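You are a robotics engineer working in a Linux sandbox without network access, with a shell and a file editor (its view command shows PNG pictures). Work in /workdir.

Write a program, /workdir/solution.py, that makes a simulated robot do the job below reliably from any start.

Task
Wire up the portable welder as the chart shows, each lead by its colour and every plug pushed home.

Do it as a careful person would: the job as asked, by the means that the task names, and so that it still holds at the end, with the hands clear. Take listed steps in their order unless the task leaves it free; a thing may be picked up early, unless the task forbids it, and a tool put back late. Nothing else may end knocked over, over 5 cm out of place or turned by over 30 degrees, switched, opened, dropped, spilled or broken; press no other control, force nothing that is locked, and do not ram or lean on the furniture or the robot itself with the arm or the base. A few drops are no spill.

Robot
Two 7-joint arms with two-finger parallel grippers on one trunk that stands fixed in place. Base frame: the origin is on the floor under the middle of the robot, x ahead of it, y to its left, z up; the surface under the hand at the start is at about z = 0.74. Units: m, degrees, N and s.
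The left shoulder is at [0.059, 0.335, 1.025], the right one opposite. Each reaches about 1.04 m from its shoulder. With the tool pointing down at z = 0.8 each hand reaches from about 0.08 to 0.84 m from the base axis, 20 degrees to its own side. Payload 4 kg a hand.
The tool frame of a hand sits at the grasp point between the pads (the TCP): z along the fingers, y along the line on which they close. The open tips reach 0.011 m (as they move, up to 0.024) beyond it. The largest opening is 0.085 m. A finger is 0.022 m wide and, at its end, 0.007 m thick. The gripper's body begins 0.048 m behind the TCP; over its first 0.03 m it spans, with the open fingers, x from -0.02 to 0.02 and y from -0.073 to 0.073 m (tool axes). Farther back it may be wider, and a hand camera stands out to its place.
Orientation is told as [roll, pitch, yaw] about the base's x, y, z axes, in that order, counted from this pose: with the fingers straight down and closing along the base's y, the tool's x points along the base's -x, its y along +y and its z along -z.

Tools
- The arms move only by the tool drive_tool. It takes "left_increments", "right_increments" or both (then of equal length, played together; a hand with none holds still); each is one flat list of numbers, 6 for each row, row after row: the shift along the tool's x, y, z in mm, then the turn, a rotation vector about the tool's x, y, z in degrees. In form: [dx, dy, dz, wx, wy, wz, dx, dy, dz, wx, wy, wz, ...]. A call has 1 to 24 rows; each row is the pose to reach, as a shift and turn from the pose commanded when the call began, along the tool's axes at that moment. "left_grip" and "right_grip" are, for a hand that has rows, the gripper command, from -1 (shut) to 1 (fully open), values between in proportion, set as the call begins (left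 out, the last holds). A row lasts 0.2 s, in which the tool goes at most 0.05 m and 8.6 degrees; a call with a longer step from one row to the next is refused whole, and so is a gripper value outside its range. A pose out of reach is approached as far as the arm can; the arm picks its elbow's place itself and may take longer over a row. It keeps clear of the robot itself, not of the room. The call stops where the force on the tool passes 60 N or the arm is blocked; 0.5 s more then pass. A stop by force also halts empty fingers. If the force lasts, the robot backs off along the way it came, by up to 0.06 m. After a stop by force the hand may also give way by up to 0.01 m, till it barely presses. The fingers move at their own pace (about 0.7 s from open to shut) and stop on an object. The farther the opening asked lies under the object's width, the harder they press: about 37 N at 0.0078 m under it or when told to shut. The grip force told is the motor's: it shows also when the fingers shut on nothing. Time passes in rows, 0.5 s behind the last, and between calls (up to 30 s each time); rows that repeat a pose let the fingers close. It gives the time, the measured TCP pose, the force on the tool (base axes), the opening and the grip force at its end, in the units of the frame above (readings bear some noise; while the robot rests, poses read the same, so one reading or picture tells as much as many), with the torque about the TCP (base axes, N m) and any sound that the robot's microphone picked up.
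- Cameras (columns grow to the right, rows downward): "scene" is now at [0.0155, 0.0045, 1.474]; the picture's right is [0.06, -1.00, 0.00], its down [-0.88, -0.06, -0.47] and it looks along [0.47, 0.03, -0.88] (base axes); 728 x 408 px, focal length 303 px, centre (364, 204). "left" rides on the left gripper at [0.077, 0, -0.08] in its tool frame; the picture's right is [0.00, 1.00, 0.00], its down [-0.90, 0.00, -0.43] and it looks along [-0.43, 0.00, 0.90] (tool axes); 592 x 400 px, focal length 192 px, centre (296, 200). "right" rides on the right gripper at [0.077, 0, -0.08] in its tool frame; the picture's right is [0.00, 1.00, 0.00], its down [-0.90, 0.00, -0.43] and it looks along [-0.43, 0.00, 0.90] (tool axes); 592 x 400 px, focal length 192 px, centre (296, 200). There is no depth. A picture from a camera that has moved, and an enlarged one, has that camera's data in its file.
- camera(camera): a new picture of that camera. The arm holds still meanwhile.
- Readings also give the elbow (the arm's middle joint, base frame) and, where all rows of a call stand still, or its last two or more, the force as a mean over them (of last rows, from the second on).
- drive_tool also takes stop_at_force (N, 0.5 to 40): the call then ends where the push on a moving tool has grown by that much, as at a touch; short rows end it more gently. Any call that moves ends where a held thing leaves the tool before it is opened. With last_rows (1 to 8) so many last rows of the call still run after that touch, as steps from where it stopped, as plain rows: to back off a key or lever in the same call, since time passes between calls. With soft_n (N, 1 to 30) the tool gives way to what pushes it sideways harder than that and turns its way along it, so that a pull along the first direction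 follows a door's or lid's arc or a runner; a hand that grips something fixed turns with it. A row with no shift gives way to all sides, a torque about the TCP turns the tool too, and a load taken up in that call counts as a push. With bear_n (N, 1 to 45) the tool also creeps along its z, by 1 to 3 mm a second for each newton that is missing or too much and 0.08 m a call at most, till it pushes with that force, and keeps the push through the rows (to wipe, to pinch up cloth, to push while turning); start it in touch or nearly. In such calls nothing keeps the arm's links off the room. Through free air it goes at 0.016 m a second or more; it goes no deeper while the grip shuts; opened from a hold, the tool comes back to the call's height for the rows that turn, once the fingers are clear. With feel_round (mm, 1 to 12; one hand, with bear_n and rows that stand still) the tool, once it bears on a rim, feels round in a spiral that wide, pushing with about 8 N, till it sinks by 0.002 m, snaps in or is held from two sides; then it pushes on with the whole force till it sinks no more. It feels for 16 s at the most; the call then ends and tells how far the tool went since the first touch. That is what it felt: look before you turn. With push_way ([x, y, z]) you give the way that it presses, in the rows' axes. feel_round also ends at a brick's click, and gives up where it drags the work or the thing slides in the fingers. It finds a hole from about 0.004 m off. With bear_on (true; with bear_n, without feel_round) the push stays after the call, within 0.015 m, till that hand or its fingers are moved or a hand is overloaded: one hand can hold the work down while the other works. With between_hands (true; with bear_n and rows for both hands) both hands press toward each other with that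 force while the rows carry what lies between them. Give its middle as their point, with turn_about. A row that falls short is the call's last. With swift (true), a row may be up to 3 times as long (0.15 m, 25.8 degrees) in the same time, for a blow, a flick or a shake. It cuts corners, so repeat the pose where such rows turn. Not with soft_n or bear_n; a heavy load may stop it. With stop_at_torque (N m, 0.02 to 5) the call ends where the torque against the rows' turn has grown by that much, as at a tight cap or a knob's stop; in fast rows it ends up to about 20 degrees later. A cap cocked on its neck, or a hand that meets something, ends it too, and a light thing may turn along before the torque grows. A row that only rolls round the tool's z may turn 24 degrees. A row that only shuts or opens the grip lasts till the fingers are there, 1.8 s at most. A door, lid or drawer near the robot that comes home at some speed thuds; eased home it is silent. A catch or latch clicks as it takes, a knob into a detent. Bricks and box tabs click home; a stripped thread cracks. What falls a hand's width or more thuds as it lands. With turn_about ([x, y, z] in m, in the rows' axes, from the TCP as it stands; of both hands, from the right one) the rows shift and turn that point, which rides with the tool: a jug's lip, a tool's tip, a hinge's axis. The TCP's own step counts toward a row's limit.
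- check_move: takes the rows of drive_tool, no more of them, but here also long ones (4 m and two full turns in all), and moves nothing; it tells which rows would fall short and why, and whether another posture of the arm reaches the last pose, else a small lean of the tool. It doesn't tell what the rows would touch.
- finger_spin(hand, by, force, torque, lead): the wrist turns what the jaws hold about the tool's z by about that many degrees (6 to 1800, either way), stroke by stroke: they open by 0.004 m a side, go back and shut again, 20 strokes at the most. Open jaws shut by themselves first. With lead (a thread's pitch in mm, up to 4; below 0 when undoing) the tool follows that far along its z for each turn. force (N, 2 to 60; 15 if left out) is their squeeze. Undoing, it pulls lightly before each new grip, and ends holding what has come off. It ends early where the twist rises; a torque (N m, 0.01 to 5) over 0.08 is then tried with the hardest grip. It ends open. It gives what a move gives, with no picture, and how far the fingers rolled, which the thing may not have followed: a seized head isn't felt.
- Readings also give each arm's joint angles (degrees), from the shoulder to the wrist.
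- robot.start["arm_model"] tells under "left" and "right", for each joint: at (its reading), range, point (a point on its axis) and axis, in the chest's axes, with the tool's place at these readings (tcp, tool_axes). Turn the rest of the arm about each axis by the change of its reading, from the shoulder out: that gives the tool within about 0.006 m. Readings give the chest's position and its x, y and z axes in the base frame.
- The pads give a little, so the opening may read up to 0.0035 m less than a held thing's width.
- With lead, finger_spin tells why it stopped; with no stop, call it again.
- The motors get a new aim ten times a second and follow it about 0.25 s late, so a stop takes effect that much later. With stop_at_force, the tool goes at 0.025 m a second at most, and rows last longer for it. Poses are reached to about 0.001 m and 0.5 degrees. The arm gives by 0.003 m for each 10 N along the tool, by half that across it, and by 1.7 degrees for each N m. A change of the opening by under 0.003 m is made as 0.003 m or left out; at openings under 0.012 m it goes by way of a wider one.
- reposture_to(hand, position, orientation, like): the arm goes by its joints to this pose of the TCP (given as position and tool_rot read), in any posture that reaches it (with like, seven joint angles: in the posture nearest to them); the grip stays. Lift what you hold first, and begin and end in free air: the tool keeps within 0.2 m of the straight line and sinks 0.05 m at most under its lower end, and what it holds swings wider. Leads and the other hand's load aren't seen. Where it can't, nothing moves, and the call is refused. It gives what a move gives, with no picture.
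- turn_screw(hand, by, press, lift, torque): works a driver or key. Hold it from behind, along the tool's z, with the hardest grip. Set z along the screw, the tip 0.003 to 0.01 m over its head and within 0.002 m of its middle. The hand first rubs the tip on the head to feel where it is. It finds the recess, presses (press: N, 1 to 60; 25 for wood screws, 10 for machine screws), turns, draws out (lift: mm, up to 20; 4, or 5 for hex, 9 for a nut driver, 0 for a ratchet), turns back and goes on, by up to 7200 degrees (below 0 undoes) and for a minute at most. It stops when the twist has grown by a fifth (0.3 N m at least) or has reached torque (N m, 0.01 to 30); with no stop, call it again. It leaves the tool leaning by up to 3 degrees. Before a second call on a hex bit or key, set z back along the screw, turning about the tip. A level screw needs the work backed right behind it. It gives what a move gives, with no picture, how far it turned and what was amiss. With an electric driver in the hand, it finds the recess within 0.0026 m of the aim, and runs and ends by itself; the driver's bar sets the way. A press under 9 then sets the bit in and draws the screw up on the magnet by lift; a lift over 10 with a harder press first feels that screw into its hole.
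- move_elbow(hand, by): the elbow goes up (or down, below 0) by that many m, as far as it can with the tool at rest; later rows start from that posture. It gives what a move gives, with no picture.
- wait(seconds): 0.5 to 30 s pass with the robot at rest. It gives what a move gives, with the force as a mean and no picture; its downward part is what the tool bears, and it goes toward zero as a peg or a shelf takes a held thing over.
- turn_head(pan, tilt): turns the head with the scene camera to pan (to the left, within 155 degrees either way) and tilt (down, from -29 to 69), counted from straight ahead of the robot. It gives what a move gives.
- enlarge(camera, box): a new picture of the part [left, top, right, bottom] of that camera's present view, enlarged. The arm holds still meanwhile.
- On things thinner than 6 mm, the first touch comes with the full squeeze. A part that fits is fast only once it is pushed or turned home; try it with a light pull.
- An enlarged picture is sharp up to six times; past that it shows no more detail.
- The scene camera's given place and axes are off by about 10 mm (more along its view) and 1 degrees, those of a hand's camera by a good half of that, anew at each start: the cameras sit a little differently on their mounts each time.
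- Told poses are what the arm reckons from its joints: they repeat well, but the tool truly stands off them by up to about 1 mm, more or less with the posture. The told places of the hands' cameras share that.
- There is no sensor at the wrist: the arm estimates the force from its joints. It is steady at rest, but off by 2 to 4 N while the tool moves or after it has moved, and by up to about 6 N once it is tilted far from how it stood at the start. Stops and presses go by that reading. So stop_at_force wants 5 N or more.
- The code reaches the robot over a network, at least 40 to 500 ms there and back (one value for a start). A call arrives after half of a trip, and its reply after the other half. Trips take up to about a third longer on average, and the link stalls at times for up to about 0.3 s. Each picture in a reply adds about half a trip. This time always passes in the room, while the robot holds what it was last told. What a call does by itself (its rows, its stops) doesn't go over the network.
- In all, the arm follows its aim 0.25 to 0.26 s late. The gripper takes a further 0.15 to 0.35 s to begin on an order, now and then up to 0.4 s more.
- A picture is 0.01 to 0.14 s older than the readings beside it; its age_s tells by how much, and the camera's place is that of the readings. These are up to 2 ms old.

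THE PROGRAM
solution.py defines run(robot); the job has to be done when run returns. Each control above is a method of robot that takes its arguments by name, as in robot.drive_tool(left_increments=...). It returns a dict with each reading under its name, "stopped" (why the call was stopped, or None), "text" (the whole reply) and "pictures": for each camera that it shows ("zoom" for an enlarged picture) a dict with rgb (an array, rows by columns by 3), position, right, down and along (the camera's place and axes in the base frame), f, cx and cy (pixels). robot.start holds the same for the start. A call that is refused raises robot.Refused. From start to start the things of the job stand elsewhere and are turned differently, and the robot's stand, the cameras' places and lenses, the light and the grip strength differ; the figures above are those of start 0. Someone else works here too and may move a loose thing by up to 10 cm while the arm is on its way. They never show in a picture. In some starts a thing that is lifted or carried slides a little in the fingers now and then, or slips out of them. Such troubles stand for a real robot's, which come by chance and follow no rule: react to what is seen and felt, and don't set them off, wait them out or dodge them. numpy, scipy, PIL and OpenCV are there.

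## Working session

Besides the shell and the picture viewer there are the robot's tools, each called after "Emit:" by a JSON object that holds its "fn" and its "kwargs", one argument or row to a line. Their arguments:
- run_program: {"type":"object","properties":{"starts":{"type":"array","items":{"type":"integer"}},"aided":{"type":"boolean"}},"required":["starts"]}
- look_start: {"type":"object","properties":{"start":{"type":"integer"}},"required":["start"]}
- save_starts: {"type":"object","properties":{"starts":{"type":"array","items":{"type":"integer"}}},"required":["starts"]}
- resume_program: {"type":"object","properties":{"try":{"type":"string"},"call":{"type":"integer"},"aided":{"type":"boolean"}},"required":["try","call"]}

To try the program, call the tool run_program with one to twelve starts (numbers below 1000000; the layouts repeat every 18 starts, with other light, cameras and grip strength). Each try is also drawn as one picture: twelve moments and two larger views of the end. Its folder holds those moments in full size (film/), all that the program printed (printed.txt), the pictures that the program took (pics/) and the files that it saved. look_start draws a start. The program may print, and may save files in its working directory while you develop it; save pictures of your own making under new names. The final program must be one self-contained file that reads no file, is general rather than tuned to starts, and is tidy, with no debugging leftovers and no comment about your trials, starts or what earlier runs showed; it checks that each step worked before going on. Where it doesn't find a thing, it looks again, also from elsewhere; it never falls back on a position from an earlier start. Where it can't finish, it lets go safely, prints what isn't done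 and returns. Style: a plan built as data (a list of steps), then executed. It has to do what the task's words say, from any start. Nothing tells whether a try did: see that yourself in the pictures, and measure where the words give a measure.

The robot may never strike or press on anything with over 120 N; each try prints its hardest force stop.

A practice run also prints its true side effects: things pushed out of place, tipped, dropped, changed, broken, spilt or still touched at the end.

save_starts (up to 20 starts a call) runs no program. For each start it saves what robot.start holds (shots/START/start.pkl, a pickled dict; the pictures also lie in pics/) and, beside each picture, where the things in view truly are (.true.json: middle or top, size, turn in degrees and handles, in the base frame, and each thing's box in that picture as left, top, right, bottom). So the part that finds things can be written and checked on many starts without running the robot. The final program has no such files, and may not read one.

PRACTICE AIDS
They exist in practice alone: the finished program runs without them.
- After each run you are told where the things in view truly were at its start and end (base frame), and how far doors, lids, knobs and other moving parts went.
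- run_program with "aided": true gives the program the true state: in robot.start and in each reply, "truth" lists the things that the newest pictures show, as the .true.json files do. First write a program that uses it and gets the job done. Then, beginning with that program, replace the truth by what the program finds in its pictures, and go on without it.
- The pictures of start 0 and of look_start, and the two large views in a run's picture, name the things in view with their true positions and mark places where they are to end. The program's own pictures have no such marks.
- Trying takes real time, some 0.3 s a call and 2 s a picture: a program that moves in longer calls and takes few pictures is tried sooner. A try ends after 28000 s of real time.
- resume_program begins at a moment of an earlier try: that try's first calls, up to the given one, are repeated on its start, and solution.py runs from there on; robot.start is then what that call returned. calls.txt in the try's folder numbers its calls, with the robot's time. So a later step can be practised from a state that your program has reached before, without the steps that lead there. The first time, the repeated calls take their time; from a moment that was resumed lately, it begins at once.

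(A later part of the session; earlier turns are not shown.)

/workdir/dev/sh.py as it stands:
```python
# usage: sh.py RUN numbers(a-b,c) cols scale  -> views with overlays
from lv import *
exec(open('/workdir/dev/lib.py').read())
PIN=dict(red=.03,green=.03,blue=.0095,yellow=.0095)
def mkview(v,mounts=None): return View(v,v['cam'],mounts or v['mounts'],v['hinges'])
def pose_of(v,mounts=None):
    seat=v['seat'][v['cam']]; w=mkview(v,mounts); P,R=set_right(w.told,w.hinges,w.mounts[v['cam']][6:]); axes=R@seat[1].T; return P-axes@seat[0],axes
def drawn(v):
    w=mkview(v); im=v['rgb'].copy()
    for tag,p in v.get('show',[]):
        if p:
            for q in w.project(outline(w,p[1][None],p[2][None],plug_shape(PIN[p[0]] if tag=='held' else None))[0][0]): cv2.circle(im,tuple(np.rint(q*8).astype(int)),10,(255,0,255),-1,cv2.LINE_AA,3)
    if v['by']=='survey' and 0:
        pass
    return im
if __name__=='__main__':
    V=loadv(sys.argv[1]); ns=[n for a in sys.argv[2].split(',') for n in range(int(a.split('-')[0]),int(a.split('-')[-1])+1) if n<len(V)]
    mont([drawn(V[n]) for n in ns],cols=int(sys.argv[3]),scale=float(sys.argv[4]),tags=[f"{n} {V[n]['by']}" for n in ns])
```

```bash
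cd /workdir/dev; cat p1.py
```

```text
"""Wire up the portable welder: both plugs of each lead go into the sockets that the chart gives for its colour.

A plug is taken from above, across its body, and turned pin down so that the hand's camera looks
over it at the socket. The cameras are first calibrated on the sockets themselves.
"""
from contextlib import suppress
from dataclasses import dataclass
from itertools import combinations, islice, permutations, product

import cv2
import numpy as np
from scipy.ndimage import gaussian_filter
from scipy.optimize import least_squares, linear_sum_assignment
from scipy.spatial.distance import cdist
from scipy.spatial.transform import Rotation as Rot

UP = np.array([0.0, 0.0, 1.0])
TOOL_DOWN = np.diag([-1.0, 1.0, -1.0])
HANDS = ("left", "right")
SIDE = {"left": 1.0, "right": -1.0}
ROUGH_TABLE = 0.74
rad = np.radians

# Plugs: a cylindrical body with a tapered boot behind it and a pin in front.
BODY_R, BODY_L, ROUNDING, PIN_R = 0.00685, 0.028, 0.001, 0.0029
BOOT_L, BOOT_R = 0.010, (0.004, 0.0027)
CORD_L, CORD_R, CORD_STEP = 0.42, 0.002, 0.006
PIN_L = {"battery": 0.0095, "lens": 0.0095, "stylus": 0.0297, "earth": 0.0297}
HUE = {"red": 0.0, "yellow": 45.0, "green": 127.0, "blue": 220.0}

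# Devices: the sockets' height, and blocks (front, back, right, left, height) about the sockets' middle.
# The welder's further blocks are its knob and the chart that stands behind it.
SOCKET_HEIGHT = {"welder": 0.0728, "battery": 0.0506, "lens": 0.0288, "stylus": 0.0408, "earth": 0.0408}
SOCKET_PITCH = 0.042
HOLE, WASHER = (0.0015, 0.0058), (0.008, 0.012)
CHART_DEVICES = ("battery", "lens", "stylus", "earth")
BLOCKS = {
    "welder": [(-0.028, 0.083, -0.092, 0.092, 0.072), (-0.042, 0.0, -0.066, -0.034, 0.048), (0.135, 0.30, -0.22, 0.22, 0.27)],
    "battery": [(-0.025, 0.086, -0.036, 0.036, 0.050)],
    "lens": [(-0.025, 0.086, -0.036, 0.036, 0.028), (0.045, 0.090, -0.038, 0.038, 0.110)],
    "stylus": [(-0.025, 0.086, -0.036, 0.036, 0.040), (0.035, 0.088, -0.038, 0.038, 0.115)],
    "earth": [(-0.026, 0.085, -0.036, 0.036, 0.014), (-0.020, 0.020, -0.020, 0.020, 0.040)],
}

# The hand, in its tool frame: how far the pads reach and half their width; the arm's resting posture.
PAD_END, PAD_HALF = 0.024, 0.011
LIFT, CLEAR, PUSH, ATTEMPTS = 0.09, 0.33, 26, 8
ROLLS = (0, 8, -8, 16, -16, 30, -30, 50, -50, 75, -75, 105, -105, 140, -140, 180)
BEARINGS = rad(np.arange(0, 360, 15))
TRUNK_GAP = 0.12
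PARKED = rad([-36, 10, 0, 90, -8, 85, -52])

# How far a camera's place and turn, and the readings of the joints that carry it, may be off.
MOUNT_SPREAD = np.repeat([0.010, 0.015, 0.002], [3, 3, 7])
# From where each hand looks at the welder to calibrate its camera: offset, camera azimuth and tilt.
CALIBRATION_POSES = [((-0.03, 0, 0.17), 90, 0), ((-0.09, 0, 0.16), 0, 0), ((-0.03, 0, 0.16), -80, 0), ((-0.13, 0, 0.11), -20, 45)]


class Trouble(Exception):
    """A step could not be done this time."""


# ---------------------------------------------------------------- geometry

def unit(v):
    return v / np.maximum(np.linalg.norm(v, axis=-1, keepdims=True), 1e-12)


def level(azimuth):
    return np.array([np.cos(azimuth), np.sin(azimuth), 0.0])


def turn(rotvec):
    return Rot.from_rotvec(rotvec).as_matrix()


def tool_axes(camera_azimuth, tilt=0.0):
    """The fingers point down, tilted toward the side on which the camera rides (degrees)."""
    way, tilt = level(rad(camera_azimuth)), rad(tilt)
    x, z = np.cos(tilt) * way + np.sin(tilt) * UP, np.sin(tilt) * way - np.cos(tilt) * UP
    return np.stack([x, np.cross(z, x), z], 1)


def between(a, b, step, swing):
    """Poses from a (left out) to b, at most step metres and swing degrees apart."""
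    spin = Rot.from_matrix(a[1].T @ b[1]).as_rotvec()
    count = int(np.ceil(max(np.linalg.norm(b[0] - a[0]) / step, np.linalg.norm(spin) / rad(swing), 1e-6)))
    return [(a[0] + (b[0] - a[0]) * t, a[1] @ turn(spin * t)) for t in np.arange(1, count + 1) / count]


def plane_grid(centre, half_x, half_y, step):
    x, y = (np.arange(-round(h / step), round(h / step) + 1) * step for h in (half_x, half_y))
    x, y = np.meshgrid(x, y, indexing="ij")
    return np.stack([x, y, 0 * x], -1) + centre


def set_right(pose, hinges, offsets):
    """A told pose, corrected for small offsets in the readings of the joints whose points and axes are hinges."""
    points, axes = hinges
    return pose[0] + offsets @ np.cross(axes, pose[0] - points), turn(offsets @ axes) @ pose[1]


class Chain:
    """Forward and inverse kinematics of one arm, for many postures at once."""

    def __init__(self, model, chest):
        self.at = rad(model["at"])
        self.low, self.high = rad(model["range"]).T
        self.points, self.axes = np.array(model["point"]) + chest, unit(np.array(model["axis"], float))
        self.tcp = np.array(model["tcp"]) + chest
        self.tool = Rot.from_matrix(np.array(model["tool_axes"]).T).as_matrix()

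    def forward(self, q):
        rot, shift, points, axes = np.tile(np.eye(3), (len(q), 1, 1)), np.zeros((len(q), 3)), [], []
        for i, (point, axis) in enumerate(zip(self.points, self.axes)):
            points.append(rot @ point + shift)
            axes.append(rot @ axis)
            rot = rot @ turn((q[:, i] - self.at[i])[:, None] * axis)
            shift = points[-1] - rot @ point
        return rot @ self.tcp + shift, rot @ self.tool, np.stack(points, 1), np.stack(axes, 1)

    def solve(self, q, position, axes, rounds=30):
        """Postures near q that reach the pose, how far each misses it, and the places of their joints.

        Like the robot, it takes the shortest way and swings the elbow only to keep it off the trunk.
        """
        for _ in range(rounds + 1):
            tcp, rot, points, ways = self.forward(q)
            miss = np.concatenate([position - tcp, 0.3 * Rot.from_matrix(axes @ rot.transpose(0, 2, 1)).as_rotvec()], 1)
            jac = np.concatenate([np.cross(ways, tcp[:, None] - points), 0.3 * ways], 2)
            inverse = jac @ np.linalg.inv(jac.transpose(0, 2, 1) @ jac + 1e-4 * np.eye(6))
            step, elbow = (inverse @ miss[..., None])[..., 0], points[:, 3] * [1, 1, 0]
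            outward = (np.cross(ways, points[:, 3:4] - points) @ unit(elbow)[..., None])[..., 0] * (np.arange(7) < 3)
            swing = outward - (inverse @ (jac.transpose(0, 2, 1) @ outward[..., None]))[..., 0]
            lack = np.maximum(TRUNK_GAP - np.linalg.norm(elbow, axis=1) - (outward * step).sum(1), 0)
            step += swing * (lack / ((swing * outward).sum(1) + 1e-3))[:, None]
            q = np.clip(q + step * np.minimum(1, 0.4 / (np.abs(step).max(1, keepdims=True) + 1e-9)), self.low, self.high)
        return q, np.linalg.norm(miss, axis=1), points

    def margin(self, q):
        return np.degrees(np.minimum(q - self.low, self.high - q).min(-1))


# ---------------------------------------------------------------- pictures

class View:
    """One picture. Its camera's pose is the told one, corrected by that camera's entry in mounts.

    A mount is the camera's shift and turn in its own axes, and the offsets of the joints that carry it.
    """

    def __init__(self, picture, camera, mounts, hinges=np.zeros((2, 7, 3))):
        self.rgb, self.camera, self.mounts, self.hinges = picture["rgb"], camera, mounts, hinges
        self.f, self.centre = picture["f"], np.array([picture["cx"], picture["cy"]]) - 0.5
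        axes = np.stack([picture[k] for k in ("right", "down", "along")], 1)
        self.told = np.array(picture["position"]), Rot.from_matrix(axes).as_matrix()
        self.maps, self.last = {}, (None, None)

    def pose(self, mount=None):
        mount = self.mounts[self.camera] if mount is None else mount
        if mount is not self.last[0]:
            place, axes = set_right(self.told, self.hinges, mount[6:])
            self.last = mount, (place + axes @ mount[:3], axes @ turn(mount[3:6]))
        return self.last[1]

    def project(self, points, mount=None):
        place, axes = self.pose(mount)
        local = (points - place) @ axes
        return self.centre + self.f * local[..., :2] / np.maximum(local[..., 2:], 1e-3)

    def ray(self, pixels):
        place, axes = self.pose()
        flat = (np.asarray(pixels, float) - self.centre) / self.f
        return place, unit(np.concatenate([flat, np.ones_like(flat[..., :1])], -1) @ axes.T)

    def at_height(self, pixels, z):
        place, way = self.ray(pixels)
        return place + way * (z - place[2]) / np.minimum(way[..., 2:], -1e-3)

    def pixel_size(self, point):
        place, axes = self.pose()
        return max((point - place) @ axes[:, 2], 1e-3) / self.f

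    def inside(self, pixels):
        return np.all((pixels >= 0) & (pixels <= np.array(self.rgb.shape[1::-1]) - 1), -1)

    def read(self, pixels, image=None):
        image = self.rgb.astype(np.float32) if image is None else image
        flat = np.clip(pixels, -1, 2000).astype(np.float32).reshape(-1, pixels.shape[-2], 2)
        values = cv2.remap(image, flat, None, cv2.INTER_LINEAR, borderMode=cv2.BORDER_REPLICATE)
        return values.reshape(pixels.shape[:-1] + image.shape[2:])

    def likeness(self, colour):
        """For each pixel, from 0 to 1, how much it looks like that lead's plastic."""
        if colour not in self.maps:
            smooth = cv2.GaussianBlur(self.rgb.astype(np.float32), (0, 0), 0.7)
            hue, saturation, value = cv2.split(cv2.cvtColor(smooth, cv2.COLOR_RGB2HSV))
            off = np.abs((hue - HUE[colour] + 180) % 360 - 180) / (24.0 if colour in ("green", "blue") else 12.0)
            self.maps[colour] = (np.clip(2.0 - 1.5 * off, 0, 1) * np.clip((saturation - 0.33) / 0.14, 0, 1)
                                 * np.clip((saturation * value - 10) / 10, 0, 1))
        return self.maps[colour]

    def strands(self, colour):
        """For each pixel, from 0 to 1, how much of a thin cord of that colour lies over its background."""
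        if ("strands", colour) not in self.maps:
            pure = unit(cv2.cvtColor(np.float32([[[HUE[colour], 0.8, 1]]]), cv2.COLOR_HSV2RGB))
            ground = unit(cv2.medianBlur(self.rgb, 21) + np.float32(20))
            seen = unit(cv2.GaussianBlur(self.rgb + np.float32(20), (0, 0), 0.9))
            seen, pure = (part - ground * (part * ground).sum(-1, keepdims=True) for part in (seen, pure))
            share = (seen * pure).sum(-1) / ((pure * pure).sum(-1) + 0.01)
            tint = np.clip(((unit(seen) * unit(pure)).sum(-1) - 0.75) / 0.15, 0, 1)
            self.maps["strands", colour] = (np.tanh(4 * np.maximum(share - 0.03, 0)) * tint).astype(np.float32)
        return self.maps["strands", colour]

    def edges(self, blur):
        """The picture's edges, each as a vector at twice its normal's angle: thinned and then spread, or with no blur as they are."""
        if blur not in self.maps:
            gy, gx = np.gradient(cv2.GaussianBlur(np.log(self.rgb.astype(np.float32) + 50), (0, 0), 1.2), axis=(0, 1))
            double = ((gx + 1j * gy) ** 2).sum(-1)
            size, angle = np.sqrt(np.abs(double)).astype(np.float32), np.angle(double) / 2
            pixels, normals = np.dstack(np.indices(size.shape)[::-1]), np.dstack([np.cos(angle), np.sin(angle)])
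            ahead, behind = self.read(pixels + normals, size), self.read(pixels - normals, size)
            if blur:
                strength = 2.5 * blur * (size >= np.maximum(ahead, behind)) * np.clip((size - 0.008) / 0.035, 0, 1)
            else:
                strength = size / (0.02 + cv2.dilate(size, np.ones((5, 5))))
            field = strength[..., None] * np.dstack([np.cos(2 * angle), np.sin(2 * angle)])
            self.maps[blur] = gaussian_filter(field, (blur, blur, 0)).astype(np.float32)
        return self.maps[blur]

    def sample(self, image, points):
        """An image's values where the points in space are seen; zero outside the picture."""
        pixels = np.rint(self.project(points)).astype(int)
        inside = self.inside(pixels)
        pixels[~inside] = 0
        return image[pixels[..., 1], pixels[..., 0]] * inside

    def coloured(self, points, colour):
        return self.sample(self.likeness(colour), points)

    def blobs(self, colour):
        """The pixels in the middle of patches of that colour, and the patches' half widths."""
        mask = cv2.morphologyEx((self.likeness(colour) > 0.5).astype(np.uint8), cv2.MORPH_CLOSE, np.ones((3, 3)))
        width = cv2.GaussianBlur(cv2.distanceTransform(mask, cv2.DIST_L2, 5), (0, 0), 1.2)
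        rows, columns = np.nonzero((width == cv2.dilate(width, np.ones((9, 9)))) & (width > 1.5))
        order = np.argsort(-width[rows, columns])
        return np.stack([columns, rows], 1)[order].astype(float), width[rows, columns][order]


# ---------------------------------------------------------------- sockets

def ring_peaks(view, centre, half_x, half_y, count):
    """The likeliest places, on the level plane through centre, of a washer with a hole in its middle."""
    step = 0.0007
    grid = plane_grid(centre, half_x + 0.014, half_y + 0.014, step)
    pixels = view.project(grid)
    image = cv2.GaussianBlur(np.log(view.read(pixels) + 25), (0, 0), 1.0)
    gx, gy = np.gradient(image, axis=(0, 1))
    parts = [(gx * gx - gy * gy).sum(-1), (2 * gx * gy).sum(-1), (gx * gx + gy * gy).sum(-1)]
    parts = [p / np.sqrt(parts[2] + 1e-4) for p in parts]
    x, y = np.mgrid[-18:19, -18:19] * step
    radius, angle = np.hypot(x, y), 2 * np.arctan2(y, x)
    score = 0
    for low, high in ((0.002, 0.0055), (0.0085, 0.0118)):
        band = (radius > low) & (radius < high)
        cos, sin, total = (cv2.filter2D(p, -1, (band * k / band.sum()).astype(np.float32))
                           for p, k in zip(parts, (np.cos(angle), np.sin(angle), 1.0)))
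        score = score + (cos + sin) / (total + 0.015)
    score = score * cv2.erode(view.inside(pixels).astype(np.uint8), np.ones((31, 31)), borderValue=0)
    rows, columns = np.nonzero((score == cv2.dilate(score, np.ones((21, 21)))) & (score > 0.45))
    return [grid[rows[i], columns[i]] for i in np.argsort(-score[rows, columns])[:count]]


def ring_centre(view, guess, bands=(HOLE, WASHER)):
    """The exact middle of a socket near guess, or None where the pattern in these bands is not concentric."""
    centre = np.array(guess, float)
    for sharpness in (1, 3, 5, 7):
        grid = plane_grid(centre, 0.0135, 0.0135, 0.00025)
        image = cv2.GaussianBlur(np.log(view.read(view.project(grid)) + 25), (0, 0), 1.0)
        gx, gy = np.gradient(image, axis=(0, 1))
        dx, dy = (grid - centre)[..., 0], (grid - centre)[..., 1]
        radius = np.hypot(dx, dy) + 1e-9
        radial, energy = (gx * dx[..., None] + gy * dy[..., None]) / radius[..., None], gx * gx + gy * gy + 1e-12
        weight = ((radius > bands[0][0]) & (radius < bands[-1][1]))[..., None] * (radial ** 2 / energy) ** sharpness
        xx, xy, yy = (weight * gy * gy).sum(-1), -(weight * gx * gy).sum(-1), (weight * gx * gx).sum(-1)
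        normal = np.array([[xx.sum(), xy.sum()], [xy.sum(), yy.sum()]]) + 1e-12 * np.eye(2)
        centre[:2] += np.linalg.solve(normal, [(xx * dx + xy * dy).sum(), (xy * dx + yy * dy).sum()])
    bins = (radius / 0.0004).astype(int)
    sizes = np.maximum(np.bincount(bins.ravel()), 1)
    profile = np.stack([np.bincount(bins.ravel(), radial[..., k].ravel()) / sizes for k in range(3)], -1)
    rings = [(radius > inner) & (radius < outer) for inner, outer in bands]
    shares = [(profile[bins[ring]] ** 2).sum() / energy[ring].sum() for ring in rings]
    return centre if min(shares) > 0.2 and np.mean(shares) > 0.43 else None


def find_sockets(view, centre, half_x, half_y, count=14):
    found = (ring_centre(view, guess) for guess in ring_peaks(view, centre, half_x, half_y, count))
    return [place for place in found if place is not None]


def socket_row(places):
    """Four of the places that stand in a line at the welder's pitch, from left to right, or None."""
    for first in places:
        for last in places:
            if first[1] > last[1] and abs(np.linalg.norm(last - first) / (3 * SOCKET_PITCH) - 1) < 0.12:
                wanted = np.linspace(first, last, 4)
                row = np.array([min(places, key=lambda p: np.linalg.norm(p - w)) for w in wanted])
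                if np.abs(row - wanted).max() < 0.003:
                    return row
    return None


def adjust(mounts, points, sightings):
    """Fit the cameras' mounts (in place) and the points to sightings (view, point's index, pixel).

    Gives the points and by how much each sighting misses, in metres.
    """
    cameras = list(mounts)
    groups = {}
    for number, (view, _, _) in enumerate(sightings):
        groups.setdefault(view, []).append(number)
    index, pixels = np.array([s[1] for s in sightings]), np.array([s[2] for s in sightings])
    sizes = np.array([view.pixel_size(points[i]) for view, i, _ in sightings])[:, None]

    def split(x):
        return x[:-points.size].reshape(len(cameras), -1), x[-points.size:].reshape(-1, 3)

    def residuals(x):
        (trial, places), seen = split(x), np.zeros_like(pixels)
        for view, numbers in groups.items():
            seen[numbers] = view.project(places[index[numbers]], trial[cameras.index(view.camera)])
        return np.concatenate([((seen - pixels) * sizes).ravel() / 0.0003, (trial / MOUNT_SPREAD).ravel(),
                               (places - points).ravel() / 0.03])

    start = np.concatenate([np.ravel([mounts[c] for c in cameras]), points.ravel()])
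    fit = least_squares(residuals, start, loss="soft_l1", x_scale=0.001)
    fitted, places = split(fit.x)
    mounts.update(zip(cameras, fitted))
    return places, np.linalg.norm(fit.fun[:pixels.size].reshape(-1, 2), axis=1) * 0.0003
```

```bash
cd /workdir/dev; cat p2.py p2c.py p2b.py
```

```text
# ---------------------------------------------------------------- plugs

FRONT = 15


@dataclass
class Plug:
    """The middle of a plug's body and the way that its pin points."""
    colour: str
    centre: np.ndarray
    way: np.ndarray

    def at(self, along):
        return self.centre + np.multiply.outer(along, self.way)

    def seen_from(self, pose):
        return Plug(self.colour, (self.centre - pose[0]) @ pose[1], self.way @ pose[1])

    def carried_to(self, pose):
        return Plug(self.colour, pose[0] + pose[1] @ self.centre, pose[1] @ self.way)


def across(way):
    """Two unit vectors at right angles to way and to each other; the first is level."""
    first = unit(np.cross(way, UP) + [0.0, 1e-9, 0.0])
    return first, np.cross(way, first)


def resemblance(view, colour, centres, ways):
    """For many poses, how well a plug's body and boot would explain the picture: up to 1."""
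    sight = unit(centres - view.pose()[0])
    side = unit(np.cross(ways, sight))
    ahead, end_on = np.cross(sight, side), np.abs((ways * sight).sum(-1))[:, None]
    half, cap = BODY_L / 2 * np.sqrt(1.0001 - end_on ** 2), BODY_R * end_on

    def mean(spots):
        """Each spot: so many half lengths, end caps and millimetres ahead, and so many millimetres aside."""
        halves, caps, more, aside = np.array(spots).T
        along = halves * half + caps * cap + 0.001 * more
        points = centres[:, None] + along[..., None] * ahead[:, None] + 0.001 * aside[:, None] * side[:, None]
        return view.coloured(points, colour).mean(1)

    body = mean([(s, 0.6 * s, -2 * s, t) for s in (-1, -0.4, 0.4, 1) for t in (-4.8, 0, 4.8)])
    boot = mean([(-1, -1, more, 0) for more in (-1, -4, -7)])
    beside = np.sort([mean([(s, 0, 0, t) for s in (-0.9, 0, 0.9)]) for t in (-10, 10)], axis=0)
    before = mean([(1, 1, 3, 0), (1, 0.7, 3, -5), (1, 0.7, 3, 5)])
    behind = mean([(-1, -0.5, -4, t) for t in (-6.5, 6.5)])
    return body * (0.7 + 0.3 * boot) - 0.8 * beside[0] - 0.2 * beside[1] - 0.7 * before - 0.4 * behind


def agreement(views, colour, centres, ways):
    """The resemblance over several pictures; the best two count most, as others may be blocked."""
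    scores = -np.sort(-np.clip([resemblance(view, colour, centres, ways) for view in views], 0, 1), axis=0)
    return scores[0] if len(views) == 1 else (scores[0] + scores[1]) / 2 + 0.25 * scores[2:3].sum(0)


def search_pose(views, plug, reach, swing, settle):
    """The pose near that of plug which agrees best with the pictures, and its score.

    settle turns tried centres and ways into possible ones, and gives a bonus for each.
    """
    random, centres, ways = np.random.default_rng(0), plug.centre[None], plug.way[None]
    for shrink, count in ((1.0, 2000), (0.5, 800), (0.25, 600), (0.12, 400)):
        parents = random.integers(len(centres), size=count)
        centres, ways, bonus = settle(centres[parents] + random.normal(0, reach * shrink, (count, 3)),
                                      unit(ways[parents] + random.normal(0, min(swing, 0.6) * shrink if shrink < 1 else swing, (count, 3))))
        scores = agreement(views, plug.colour, centres, ways)
        best = np.argsort(-scores - bonus)[:20]
        centres, ways = centres[best], ways[best]
    return Plug(plug.colour, centres[0], ways[0]), scores[best[0]] + min(bonus[best[0]], 0)


def in_the_open(table, others):
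    """For search_pose: no plug is inside the table or another plug, and many lie flat."""
    def settle(centres, ways):
        flat = (np.arange(len(ways)) % 2 == 0) & (centres[:, 2] < table + 0.018)
        ways[flat] = unit(ways[flat] * [1, 1, 0])
        lowest = table + BODY_L / 2 * np.abs(ways[:, 2]) + BODY_R * np.sqrt(1.0001 - ways[:, 2] ** 2)
        centres[:, 2] = np.where(flat, lowest, np.maximum(centres[:, 2], lowest))
        taken = np.reshape([other.at(np.linspace(-0.012, 0.012, 7)) for other in others], (-1, 3))
        gaps = [cdist(centres + along * ways, taken).min(1, initial=1) for along in (-0.008, 0, 0.008)]
        return centres, ways, 0.05 * flat - 150 * np.maximum(0.0125 - np.min(gaps, axis=0), 0)
    return settle


def plug_shape(pin=None):
    """The edges by which a plug is known: arcs (place, radius, rounding, angles) and flanks (places, radii).

    Without a pin it is the coloured part's outline, of which the first FRONT points are the body's front.
    With a pin's length it is what the hand's camera sees of a plug between the pads.
    """
    back, boot = -BODY_L / 2, np.linspace(0.6, 0.95, 3)
    arcs = [(BODY_L / 2 - ROUNDING, BODY_R, ROUNDING, np.linspace(20, 160, FRONT))]
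    flanks = [(back - BOOT_L * boot, np.interp(boot, (0, 1), BOOT_R))]
    if pin is None:
        return (arcs + [(back + ROUNDING, BODY_R, ROUNDING, -np.r_[10:41:10, 140:171:10])],
                flanks + [(np.linspace(-0.012, 0.012, 10), np.full(10, BODY_R))])
    arcs += [(back + ROUNDING, BODY_R, ROUNDING, -np.r_[30:51:10, 130:151:10]),
             (back, BOOT_R[0], 0.0, np.linspace(20, 160, 6)), (back - BOOT_L, BOOT_R[1], 0.0, np.linspace(20, 160, 6))]
    if pin > BODY_L:
        arcs.append((BODY_L / 2 + pin - ROUNDING, PIN_R, ROUNDING, np.linspace(45, 135, 7)))
    return arcs, flanks + [(np.linspace(0.009, 0.013, 5), np.full(5, BODY_R))]


def outline(view, centres, ways, shape):
    """For many poses, points on the edges of the plug's shape and their outward normals in the picture."""
    (eye, axes), centres, ways = view.pose(), centres[:, None], ways[:, None]
    side = unit(np.cross(ways, centres - eye))
    near, points, normals = np.cross(ways, side), [], []
    for along, radius, rounding, degrees in shape[0]:
        middle, angles = centres + along * ways, rad(degrees)[:, None]
        radial = np.cos(angles) * side + np.sin(angles) * near * np.sign(((middle - eye) * ways).sum(-1, keepdims=True))
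        ring = middle + (radius - rounding) * radial
        out = unit(np.cross(np.cross(ways, radial), ring - eye))
        normals.append(out * np.sign((out * radial).sum(-1, keepdims=True)))
        points.append(ring + rounding * normals[-1])
    for (along, radii), sign in product(shape[1], (-1, 1)):
        lean = np.clip(radii[:, None] / np.abs(((centres - eye) * near).sum(-1, keepdims=True)), 0, 0.9)
        out = sign * np.sqrt(1 - lean ** 2) * side + lean * near
        points.append(centres + along[:, None] * ways + radii[:, None] * out)
        normals.append(out - np.polyfit(along, radii, 1)[0] * ways)
    return np.concatenate(points, 1), unit(np.concatenate(normals, 1) @ axes[:, :2])


def edge_support(view, centres, ways, shape, blur):
    """For many poses, the share of the shape's edges that run along edges in the picture."""
    points, normals = outline(view, centres, ways, shape)
    field = view.read(view.project(points), view.edges(blur))
    along = (field[..., 0] + 1j * field[..., 1]) * (normals[..., 0] - 1j * normals[..., 1]) ** 2
    return np.minimum(along.real, 1).mean(1)


def edge_offsets(view, colour, pixels, normals, reach):
    """How far along each normal the plug's edge lies, in pixels, and whether there is one.

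    The front arc mirrors its surroundings, so it need not show the plug's colour.
    """
    steps = np.arange(-round(2 * reach) - 6, round(2 * reach) + 7) / 2
    lines = pixels[:, None] + steps[:, None] * normals[:, None]
    profile, like = view.read(lines), view.read(lines, view.likeness(colour))
    slope = np.linalg.norm(profile[:, 7:-5] - profile[:, 5:-7], axis=-1)
    outside = np.minimum(like[:, 12:], like[:, 9:-3])
    drop = np.clip(np.maximum(like[:, :-12], like[:, 3:-9]) - outside, 0, 1)
    drop[:FRONT] = np.maximum(drop, 0.6 * (1 - outside))[:FRONT]
    merit = slope * drop * np.exp(-0.5 * (steps[6:-6] / reach) ** 2)
    rows, best = np.arange(len(lines)), np.clip(merit.argmax(1), 1, slope.shape[1] - 2)
    low, middle, high = (slope[rows, best + k] for k in (-1, 0, 1))
    between_steps = np.clip(0.5 * (high - low) / np.maximum(2 * middle - low - high, 1e-3), -1, 1)
    return steps[6:-6][best] + between_steps / 2, (drop[rows, best] > 0.35) & (middle > 4) & view.inside(pixels)


def fit_plug(views, plug, spread, expected=None, reach=0.004):
    """Fit the plug's outline to the edges in the pictures. Gives it, and each picture's share of matched outline.

    spread, in the base frame, is how far the centre and the way may stray from the expected plug: two 3 x 3
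    matrices that turn a difference into standard deviations.
    """
    expected = expected or plug
    for reach in np.geomspace(reach, 0.0006, 7):
        swings = np.array(across(plug.way))
        rows = [np.c_[spread[0], np.zeros((3, 2))], np.c_[np.zeros((3, 3)), spread[1] @ np.cross(swings, plug.way).T]]
        misses, shares = [spread[0] @ (expected.centre - plug.centre), spread[1] @ (expected.way - plug.way)], []
        for view in views:
            points, normals = (part[0] for part in outline(view, plug.centre[None], plug.way[None], plug_shape()))
            pixels, size = view.project(points), view.pixel_size(plug.centre)
            offsets, found = edge_offsets(view, plug.colour, pixels, normals, max(reach / size, 1.5))
            moves = list(np.eye(3)) + [np.cross(swing, points - plug.centre) for swing in swings]
            slopes = np.stack([((view.project(points + 1e-5 * m) - pixels) * normals).sum(1) / 1e-5 for m in moves], 1)
            weight = found / (1 + (offsets / max(0.4 * reach / size, 0.8)) ** 2) / (1.0 + 0.0002 / size)
            rows.append(slopes * weight[:, None])
            misses.append(offsets * weight)
            shares.append(np.mean(found & (np.abs(offsets) < 0.8 + 0.0004 / size)))
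        step = np.linalg.lstsq(np.concatenate(rows), np.concatenate(misses), rcond=None)[0]
        plug = Plug(plug.colour, plug.centre + step[:3], turn(step[3:] @ swings) @ plug.way)
    return plug, np.array(shares)


def fit_held(view, pose, held, pin):
    """The pose between the pads, in the tool frame, of a plug last known as held; and how well it fits."""
    random, slant, shape = np.random.default_rng(0), np.arctan2(-held.way[0], held.way[2]), plug_shape(pin)
    sight = unit((held.centre - (view.pose()[0] - pose[0]) @ pose[1]) * [1, 0, 1])
    basis, best = np.array([np.cross(sight, [0, 1, 0]), [0, 1, 0], sight]), np.zeros((1, 5))
    stages = [(1, 5, 6000), (0.4, 5, 3000), (0.2, 2.5, 2000), (0.08, 2.5, 1500)] + [(0.03, 0, 800)] * 4
    for shrink, blur, count in stages:
        noise = random.normal(size=(count, 5)) * shrink * [0.005, 0.001, 0.004, 0.4, 0.08]
        one, other = best[random.integers(len(best), size=(2, count))]
        tried = one + noise + (blur == 0) * random.normal(size=(count, 1)) * (one - other)
        centres = pose[0] + (held.centre + tried[:, :3] @ basis) @ pose[1].T
        ways = unit(np.c_[-np.sin(slant + tried[:, 3]), held.way[1] + tried[:, 4], np.cos(slant + tried[:, 3])]) @ pose[1].T
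        support = edge_support(view, centres, ways, shape, blur)
        coloured = 0.5 * resemblance(view, held.colour, centres, ways) if blur else 0
        order = np.argsort(0.004 * np.log1p((tried / [0.003, 0.002, 0.002, 0.15, 0.02]) ** 2).sum(1) - support - coloured)[:40]
        best = tried[order]
    return Plug(held.colour, centres[order[0]], ways[order[0]]).seen_from(pose), support[order[0]]


def in_line(view, a, b):
    return np.linalg.norm(view.project(a.centre) - view.project(b.centre)) * view.pixel_size(a.centre) < 0.009


def find_plugs(views, colour, table, known=()):
    """The plugs of that colour, other than the known ones, that two pictures or more show; the clearest first."""
    heights, spots = table + BODY_R + np.arange(0, 0.14, 0.003), []
    for view in views:
        for pixel, width in zip(*view.blobs(colour)):
            line = view.at_height(pixel, heights[:, None])
            if 0.0033 < width * view.pixel_size(line[0]) < 0.016:
                cross = 0.003 * np.vstack([np.eye(3), -np.eye(3)])
                votes = sum(v.coloured(line[:, None] + cross, colour).mean(1) for v in views if v is not view)
                best = np.argmax(votes - 2 * (heights - table))
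                if votes[best] > 0.6 and all(np.linalg.norm(line[best] - spot) > 0.005 for _, spot in spots):
                    spots.append((votes[best], line[best]))
    found = list(known)

    def search(spot, reach):
        return search_pose(views, Plug(colour, spot, UP), reach, 9.0, in_the_open(table, found))

    rough, tried = [search(spot, 0.006) for _, spot in sorted(spots, key=lambda s: -s[0])[:16]], [plug.centre for plug in known]
    while rough and len(found) < 2:
        plug, score = rough.pop(np.argmax([score for _, score in rough]))
        if score > 0.55 and all(np.linalg.norm(plug.centre - centre) > 0.011 for centre in tried):
            tried.append(plug.centre)
            near = [view for view in views if resemblance(view, colour, plug.centre[None], plug.way[None])[0] > 0.2
                    and not any(in_line(view, plug, other) for other in found)]
            plug, shares = fit_plug(near, plug, spread=(np.eye(3) / 0.002, np.eye(3) / 0.1))
            if np.sort(shares)[-2:].sum() > 1.0:
                found.append(plug)
                rough = [(other, score) for other, score in rough if np.linalg.norm(other.centre - plug.centre) > 0.02]
                rough += [search(plug.centre + side * 0.015 * across(plug.way)[0], 0.008) for side in (-1, 1)]
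    return found[len(known):]


# ---------------------------------------------------------------- cords

def trace_cord(views, plug, table):
    """Points CORD_STEP apart, from the plug's middle along its cord for as far as the pictures show that."""
    maps = [cv2.GaussianBlur(view.strands(plug.colour), (0, 0), 1.0) for view in views]
    random, count = np.random.default_rng(0), 900
    paths, scores = plug.at(-np.arange(0, BODY_L / 2 + BOOT_L + 0.001, CORD_STEP))[None], np.zeros(1)
    best = (0.0, paths[0])
    for _ in range(round(CORD_L / CORD_STEP) - 1):
        parents = np.arange(count) % len(paths)
        last, way = paths[parents, -1], unit(paths[parents, -1] - paths[parents, -2])
        points = last + CORD_STEP * unit(way + random.normal(0, 0.22, (count, 3)))
        points[:, 2] = np.maximum(points[:, 2], table + CORD_R)
        pixels = [view.project(points) for view in views]
        seen = np.sort([view.read(at, image) * view.inside(at) for view, at, image in zip(views, pixels, maps)], axis=0)
        bend, aloft = np.linalg.norm(unit(points - last) - way, axis=1), np.minimum((points[:, 2] - table) / 0.012, 1)
        scores = scores[parents] + np.sqrt(seen[-1] * seen[-2]) + 0.3 * seen.sum(0) - 0.35 - 1.5 * bend ** 2 - 0.15 * aloft
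        order = np.argsort(-scores)
        kept = order[np.sort(np.unique(np.rint(points[order] / 0.0012), axis=0, return_index=True)[1])[:80]]
        paths, scores = np.concatenate([paths[parents[kept]], points[kept, None]], 1), scores[kept]
        if scores[0] > best[0]:
            best = (scores[0], paths[0])
        elif scores[0] < best[0] - 4:
            break
    return best[1]


def finely(cords):
    """Points along the cords, a quarter of a step apart."""
    return np.concatenate([np.zeros((0, 3))] + [np.linspace(c[:-1], c[1:], 4, endpoint=False).reshape(-1, 3) for c in cords])


def lies_on(view, cords, upper, lower):
    """Whether the lead of the upper colour is the one that shows where the two cross."""
    points, others = finely(cords[upper]), finely(cords[lower])
    crossings = points[(cdist(view.project(points), view.project(others)) < 1.0).any(1)]
    return (view.sample(view.strands(upper), crossings) - view.sample(view.strands(lower), crossings)).sum() > 0.5


# ---------------------------------------------------------------- the bench

def nearest_point(rays):
    """The point nearest to the rays (place, way), and its greatest distance from one of them."""
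    flats = [np.eye(3) - np.outer(way, way) for _, way in rays]
    point = np.linalg.lstsq(sum(flats), sum(flat @ place for flat, (place, _) in zip(flats, rays)), rcond=None)[0]
    return point, max(np.linalg.norm(flat @ (point - place)) for flat, (place, _) in zip(flats, rays))


def device_sockets(views, row, table):
    """Sockets off the welder that two cameras or more see: a list of (place, [(view, pixel)])."""
    middle = np.r_[row.mean(0)[:2], table + SOCKET_HEIGHT["stylus"]]
    seen = [(view, view.project(place)) for view in views for place in find_sockets(view, middle, 0.16, 0.45, 20)]
    seen = [(view, pixel) for view, pixel in seen
            if np.linalg.norm(view.at_height(pixel, row[0, 2]) - row, axis=1).min() > 0.01]
    groups = []
    for (a, at_a), (b, at_b) in combinations(seen, 2):
        place, miss = nearest_point([a.ray(at_a), b.ray(at_b)])
        if a.camera != b.camera and miss < 0.004 and abs(place[2] - middle[2]) < 0.02:
            group = [(view, pixel) for view, pixel in seen
                     if np.linalg.norm(view.project(place) - pixel) * view.pixel_size(place) < 0.005]
            groups.append((nearest_point([view.ray(pixel) for view, pixel in group])[0], group))
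    kept = []
    for place, group in sorted(groups, key=lambda g: -len(g[1])):
        if all(np.linalg.norm(place - other) > 0.04 for other, _ in kept):
            kept.append((place, group))
    return kept


def name_devices(found, table):
    """Which socket is whose: told by its height, and the earth block from the stylus stand by its copper plate."""
    def copper(place, group):
        shares = []
        for view, _ in group:
            plate = view.project(plane_grid(np.r_[place[:2], table + 0.012] + [0.02, 0, 0], 0.05, 0.035, 0.004))
            hue, saturation, _ = cv2.split(cv2.cvtColor(view.read(plate), cv2.COLOR_RGB2HSV))
            shares.append(np.mean((np.abs(hue - 20) < 14) & (saturation > 0.45)))
        return np.mean(shares)

    names = list(PIN_L)
    cost = np.array([[abs(place[2] - table - SOCKET_HEIGHT[name]) / 0.006 + ((copper(place, group) > 0.2) != (name == "earth"))
                      for place, group in found] for name in names]).reshape(len(names), -1)
    return {names[i]: found[k] for i, k in zip(*linear_sum_assignment(np.minimum(cost, 1.0))) if cost[i, k] < 1}


def row_yaw(row):
    return np.arctan2(*(row[0] - row[-1])[1::-1]) - np.pi / 2


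def device_yaw(views, device, socket, near):
    """The way, near the given one, in which the edges of the device's top run back from its front."""
    front, back, _, half, height = BLOCKS[device][0]
    yaws, scores = near + rad(np.arange(-45, 46, 2)), []
    for yaw in yaws:
        ahead, aside = level(yaw), level(yaw + np.pi / 2)
        top = socket + UP * (height - SOCKET_HEIGHT[device])
        edges = [(top + s * half * aside + np.outer(np.linspace(front, back, 14), ahead), aside) for s in (-1, 1)]
        edges += [(top + x * ahead + np.outer(np.linspace(-half, half, 14), aside), ahead) for x in (front, back)]
        score = 0.0
        for view in views:
            for line, normal in edges:
                pixels = view.project(line + np.multiply.outer([-0.004, -0.002, 0, 0.002, 0.004], normal)[:, None])
                shade = np.log(view.read(pixels) + 25)
                steps = np.clip(shade[2:] - shade[:-2], -0.25, 0.25) * view.inside(pixels[2])[:, None]
                score += np.linalg.norm(steps.mean(1), axis=-1).max()
        scores.append(score)
    return yaws[np.argmax(scores)]


def read_chart(view):
    """The chart as {colour: (number of the welder's socket from the left, device)}, or None."""
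    hue, saturation, value = cv2.split(cv2.cvtColor(cv2.blur(view.rgb, (3, 3)).astype(np.float32), cv2.COLOR_RGB2HSV))
    paper = cv2.blur(((saturation < 0.3) & (value > 0.62 * np.percentile(value, 95))).astype(np.float32), (41, 41))
    ends = {}
    for colour in HUE:
        mask = cv2.morphologyEx((view.likeness(colour) > 0.5).astype(np.uint8), cv2.MORPH_CLOSE, np.ones((3, 3)))
        pixels, widths = view.blobs(colour)
        pixels = [p for p in pixels if paper[int(p[1]), int(p[0])] > 0.3][:6]
        ends[colour] = [(a, b) for a, b in permutations(pixels, 2) if b[1] - a[1] > 25]
    best = (0.08, None)
    for choice in product(*ends.values()):
        dots = np.array(choice)
        orders = np.argsort(dots[..., 0], axis=0)
        rows = [dots[orders[:, k], k] for k in (0, 1)]
        uneven = max(np.abs(r - np.linspace(r[0], r[3], 4)).max() / (np.linalg.norm(r[3] - r[0]) + 1e-6) for r in rows)
        if uneven < best[0]:
            ranks = np.argsort(orders, axis=0)
            best = (uneven, {colour: (int(top), CHART_DEVICES[bottom]) for colour, (top, bottom) in zip(ends, ranks)})
    return best[1]


class Bench:
    """What is known of the table and of the things on it. A socket is named (device, number from the left).

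    Of the filled sockets, the plugs in the doubtful ones may not be home, and those in the unheard ones have not snapped.
    """

    def __init__(self, table, sockets, yaws):
        self.table, self.sockets, self.yaws = table, sockets, yaws
        self.filled, self.loose, self.cords, self.failures = {}, [], {}, []
        self.doubtful, self.unheard = set(), set()

    def middle(self, device):
        return np.mean([place for (name, _), place in self.sockets.items() if name == device], axis=0)

    def row(self):
        """A point on the table in the middle of the devices' row, and the way that they face away from."""
        places = [self.middle(device) for device in BLOCKS]
        return np.r_[np.median(places, axis=0)[:2], self.table], np.median(list(self.yaws.values()))

    def seated(self, socket, colour):
        return Plug(colour, self.sockets[socket] + UP * BODY_L / 2, -UP)

    def other_cords(self, colour):
        return finely(cord for other, cords in self.cords.items() if other != colour for cord in cords)

    def device_room(self, points):
        """How far the points are from the devices and the chart."""
        room = np.full(points.shape[:-1], np.inf)
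        for device, blocks in BLOCKS.items():
            local = (points - np.r_[self.middle(device)[:2], self.table]) @ turn(UP * self.yaws[device])
            for front, back, right, left, height in blocks:
                out = np.maximum([front, right, -height] - local, local - [back, left, height])
                room = np.minimum(room, np.linalg.norm(np.maximum(out, 0), axis=-1) + np.minimum(out.max(-1), 0))
        return room

    def room(self, points, but=None):
        """How far the points are from the devices, the chart and the plugs other than but."""
        room = self.device_room(points)
        for plug in [self.seated(*item) for item in self.filled.items()] + [p for p in self.loose if p is not but]:
            along = np.clip((points - plug.centre) @ plug.way, -0.016, 0.016)
            room = np.minimum(room, np.linalg.norm(points - plug.at(along), axis=-1) - BODY_R)
        return room


def standing_plug(views, plug):
    """An upright plug near this one, fitted to the pictures that show it; and how many of them agree with it."""
    near = [view for view in views if resemblance(view, plug.colour, plug.centre[None], plug.way[None])[0] > 0.1]
    plug, shares = fit_plug(near, plug, spread=(np.eye(3) / 0.003, np.eye(3) / 0.02))
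    return plug, np.sum(shares > 0.5)


def signs_of(views, bench, socket, reach):
    """Where, within reach of its known place, the socket or the plug in it shows: rows of a place and its votes."""
    known = bench.sockets[socket]
    if socket in bench.filled:
        colour, grid = bench.filled[socket], plane_grid(known, reach, reach, 0.002)
        votes = sum(view.coloured(grid + UP * height, colour) for view in views for height in (0.007, 0.014, 0.021))
        votes = cv2.GaussianBlur(votes, (0, 0), 2.0)
        peaks = grid[(votes == cv2.dilate(votes, np.ones((11, 11)))) & (votes > 3.5)]
        fits = [standing_plug(views, Plug(colour, peak + UP * BODY_L / 2, -UP)) for peak in peaks]
        signs = [(*plug.centre[:2], known[2], count) for plug, count in fits if abs(plug.at(BODY_L / 2)[2] - known[2]) < 0.004]
    else:
        rings = [ring for view in views for ring in find_sockets(view, known, reach, reach, 10)]
        signs = [(*ring, np.sum(np.linalg.norm(rings - ring, axis=1) < 0.003)) for ring in rings]
    others = [place for other, place in bench.sockets.items() if other[0] != socket[0]]
    signs = np.reshape(signs, (-1, 4))
    return signs[(signs[:, 3] > 0) & (cdist(signs[:, :3], others) > 0.02).all(1)]


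def find_again(views, bench, device):
    """Look for the device by its sockets and the plugs in them. Tells whether it has moved, and notes where to."""
    sockets = [socket for socket in bench.sockets if socket[0] == device]
    known = np.array([bench.sockets[socket] for socket in sockets])
    yaws = rad(np.arange(-40, 40.1, 0.5)) if len(sockets) > 1 else np.zeros(1)
    for reach in (0.008, 0.13):
        signs = [signs_of(views, bench, socket, reach) for socket in sockets]
        tried = [known[None]] + [sign[:3] + (known - known[i]) @ turn(-yaws[:, None] * UP) for i in range(len(sockets)) for sign in signs[i]]
        tried = np.concatenate(tried)
        support = np.stack([(np.minimum(rows[:, 3], 2) * np.exp(-(cdist(tried[:, i], rows[:, :3]) / 0.004) ** 2)).max(1, initial=0)
                            for i, rows in enumerate(signs)], 1)
        moved = np.linalg.norm(tried - known, axis=2).max(1)
        best = np.argmax(np.sqrt(support).sum(1) - 2 * moved)
        if support[best].min() > 0.5:
            break
    if moved[best] < 0.002 or support[best].sum() < (0.7 if moved[best] < 0.012 else 1.3) * np.sqrt(len(sockets)):
        return False
    bench.sockets.update(zip(sockets, tried[best]))
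    bench.yaws[device] = row_yaw(tried[best]) if len(sockets) > 1 else device_yaw(views, device, tried[best, 0], bench.yaws[device])
    return True


def has_come_out(views, bench, socket):
    """Whether a socket that had a plug shows its hole again."""
    place = bench.sockets[socket]
    body = place + np.outer([0.007, 0.014, 0.021], UP)
    return (np.median([view.coloured(body, bench.filled[socket]).mean() for view in views]) < 0.2
            and views[0].coloured(body, bench.filled[socket]).max() < 0.3 and ring_centre(views[0], place) is not None)


def stands_proud(views, bench, socket):
    plug, agreeing = standing_plug(views, bench.seated(socket, bench.filled[socket]))
    return agreeing > 1 and plug.at(BODY_L / 2)[2] > bench.table + SOCKET_HEIGHT[socket[0]] + 0.0022


def caught_cord(views, place):
    """For each of the BEARINGS, from 0 to 1, how clearly a cord runs past the pin on that side of the socket."""
    out, along = np.array([level(bearing) for bearing in BEARINGS]), np.array([[-1], [1]]) * np.linspace(0.008, 0.017, 5)
    scores = []
    for bend in (-20, 0, 20):
        points = (place + UP * CORD_R + out[:, None, None] * (PIN_R + CORD_R + bend * along[..., None] ** 2)
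                  + np.cross(UP, out)[:, None, None] * along[..., None])
        for colour in HUE:
            seen = np.sort([view.coloured(points, colour) for view in views], axis=0)[-3:].mean((0, 3))
            scores.append(np.sqrt(seen.prod(1)))
    return np.max(scores, axis=0)
```

```bash
cd /workdir/dev; cat lq.py; cat mv.py; cat dbg.py; cat res.py; cat x7.py; ls ../runs | tail -30
```

```text
import sys,glob,re
# lq.py RUN t0 t1 [regex]
for d in sorted(glob.glob(f'/workdir/runs/{sys.argv[1]}')):
    for l in open(d+'/log.txt'):
        t=l.split()
        if t and t[0].isdigit() and float(sys.argv[2])<=float(t[0])<=float(sys.argv[3]) and (re.search(sys.argv[4],l) if len(sys.argv)>4 else t[1] not in('carried','socket','hole','boot','bench','chart')):
            print(re.sub(r'(\.\d*?[1-9])0+\b|\.0+\b',lambda m:m[1] or '',l.rstrip())[:175])
# mv.py cols scale RUN:n,n RUN:n ...
from sh import *
ims=[];tags=[]
for a in sys.argv[3:]:
    name,sel=a.split(':'); V=loadv(name)
    for n in [n for a in sel.split(',') for n in range(int(a.split('-')[0]),int(a.split('-')[-1])+1) if n<len(V)]:
        ims.append(drawn(V[n])); tags.append(f"{name[4:]} {n} {V[n]['by']} {V[n]['t']:.0f}")
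mont(ims,cols=int(sys.argv[1]),scale=float(sys.argv[2]),tags=tags)


import pickle as _pk, sys as _sys, traceback as _tb
_V=[];_SH=[];_LOG=open('log.txt','w');_RIG=[]
_look=Rig.look
def _look2(self,camera,point,focal):
    got={}
    class _R:
        def __getattr__(_,k): return getattr(rb,k)
        def enlarge(_,**k): got['r']=rb.enlarge(**k); return got['r']
    rb=self.robot; self.robot=_R()
    try: v=_look(self,camera,point,focal)
    finally: self.robot=rb
    v.number=len(_V)
    _V.append(dict(rgb=v.rgb,cam=camera,f=v.f,cx=v.centre[0]+.5,cy=v.centre[1]+.5,position=v.told[0],right=v.told[1][:,0],down=v.told[1][:,1],along=v.told[1][:,2],hinges=v.hinges,point=np.array(point),by=_sys._getframe(1).f_code.co_name,t=self.state['time_s'],mounts={k:m.copy() for k,m in self.mounts.items()},state={k:x for k,x in self.state.items() if k not in('pictures','arm_model','text')},seat={k:a.seat for k,a in self.arms.items()},bench=_bench(),truth=got['r'].get('truth')))
    return v
Rig.look=_look2
_JOB=[]
_ji=Job.__init__
def _ji2(self,robot): _ji(self,robot); _JOB.append(self)
Job.__init__=_ji2
def _bench():
    b=_JOB[-1].bench if _JOB else None
    return b and dict(table=b.table,sockets=dict(b.sockets),yaws=dict(b.yaws),filled=dict(b.filled),loose=[(p.colour,p.centre,p.way) for p in b.loose])
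def _f(x):
    if isinstance(x,np.ndarray) and x.ndim: return '['+' '.join(_f(y) for y in x)+']'
    if isinstance(x,(float,np.floating,np.ndarray)): return ('%.3f' if abs(x)<1 else '%.1f' if abs(x)<30 else '%.0f')%x
    return str(x)
def note(tag,show=None,peek=None,**k):
    if peek:
        r=peek.rig; p=peek.pose[0]+peek.pose[1]@[-0.02,0,0.022]; tag+=f' #{len(_V)}'
        r.look(peek.name,p,420); r.look('left' if peek.name=='right' else 'right',p,1150)
    if show:
        v,p=show; _V[v.number].setdefault('show',[]).append((tag,p and (p.colour,p.centre,p.way))); tag+=f' #{v.number}'
    _LOG.write(f"{_JOB[-1].rig.state['time_s']:.0f} {tag} "+' '.join(f'{a}={_f(b)}' for a,b in k.items())+'\n'); _LOG.flush()
_print=print
def print(*a): _print(*a); note('PRINT '+' '.join(map(str,a)))
_run=run
def run(robot):
    try: _run(robot)
    except Exception: _LOG.write(_tb.format_exc()); raise
    finally: _pk.dump(_V,open('views.pkl','wb')); _LOG.flush()
_CL=open('calls.log','w'); _call=Rig.call; _N=[0]
def _call2(self,tool,**k):
    hand=k.get('hand') or ('left' if 'left_increments' in k else 'right'); a=self.arms[hand]; p0,R0=a.pose
    st=_call(self,tool,**k); s=self.state; fr=_sys._getframe(1); names=[]
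    while fr and len(names)<5: names.append(fr.f_code.co_name); fr=fr.f_back
    by=[n for n in names if n not in('move','go','shift','reposture')][0]
    inc=np.array(k.get(hand+'_increments',[0]*6)).reshape(-1,6)
    _CL.write(f"{s['time_s']:.1f} {by} {tool[:5]} {hand[0]} n{len(inc)} cmd={_f(np.round(R0@inc[-1,:3],1))} got={_f(np.round(1000*(a.pose[0]-p0),1))} F={s[hand+'_ft_force']} T={s[hand+'_wrist_torque']} w={1000*s[hand+'_gripper_width']:.1f} p={_f(a.pose[0])} q={_f(np.degrees(a.joints))} {s.get('heard','')} {(st or '')[:90]}\n".replace('00 ',' ').replace('00]',']')); _CL.flush()
    return st
Rig.call=_call2


# practice harness: rebuild the job's state from a saved survey, for resume_program
def revive(robot,name,k,survey=True):
    V=_pk.load(open(f'/workdir/runs/{name}/views.pkl','rb')); i=[i for i,v in enumerate(V) if v['by']=='survey' and v['cam']=='scene'][k]
    now=robot.start
    class P:
        start=_pk.load(open(f"/workdir/shots/{int(name.split('start')[1])%18}/start.pkl",'rb'))
        def __getattr__(s,a): return getattr(robot,a)
    job=Job(P()); rig=job.rig; rig.mounts.update(V[i]['mounts'])
    for h,a in rig.arms.items(): a.seat=V[i]['seat'][h]
    rig.state=robot.wait(seconds=0.5); rig.scene=robot.camera(camera='scene')['pictures']['scene']
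    b0=V[i]['bench']; job.bench=Bench(b0['table'],dict(b0['sockets']),dict(b0['yaws'])); job.bench.filled=dict(b0['filled'])
    job.chart={'blue':(0,'lens'),'yellow':(1,'battery'),'green':(2,'earth'),'red':(3,'stylus')}
    if survey: job.survey()
    return job
def _run(robot):
    t=robot.start['time_s']
    name,_,ss=min([('028_start17',574,(1,2)),('031_start7',647,(2,)),('028_start2',668,(2,))],key=lambda a:abs(a[1]-t))
    job=revive(robot,name,-1)
    for s in ss:
        job.bench.doubtful.add(('welder',s))
        perform(job,('make_fast',('welder',s)))
    print(job.left_undone())
031_start17
031_start4
031_start7
032_start7
033_start17
034_start2
035_start7
036_start17
037_start2
038_start17
039_start2
040_start7
041_start20
041_start22
041_start25
041_start27
041_start29
041_start35
042_start18
042_start19
042_start21
042_start23
042_start24
042_start26
042_start28
042_start30
042_start31
042_start32
042_start33
042_start34
```

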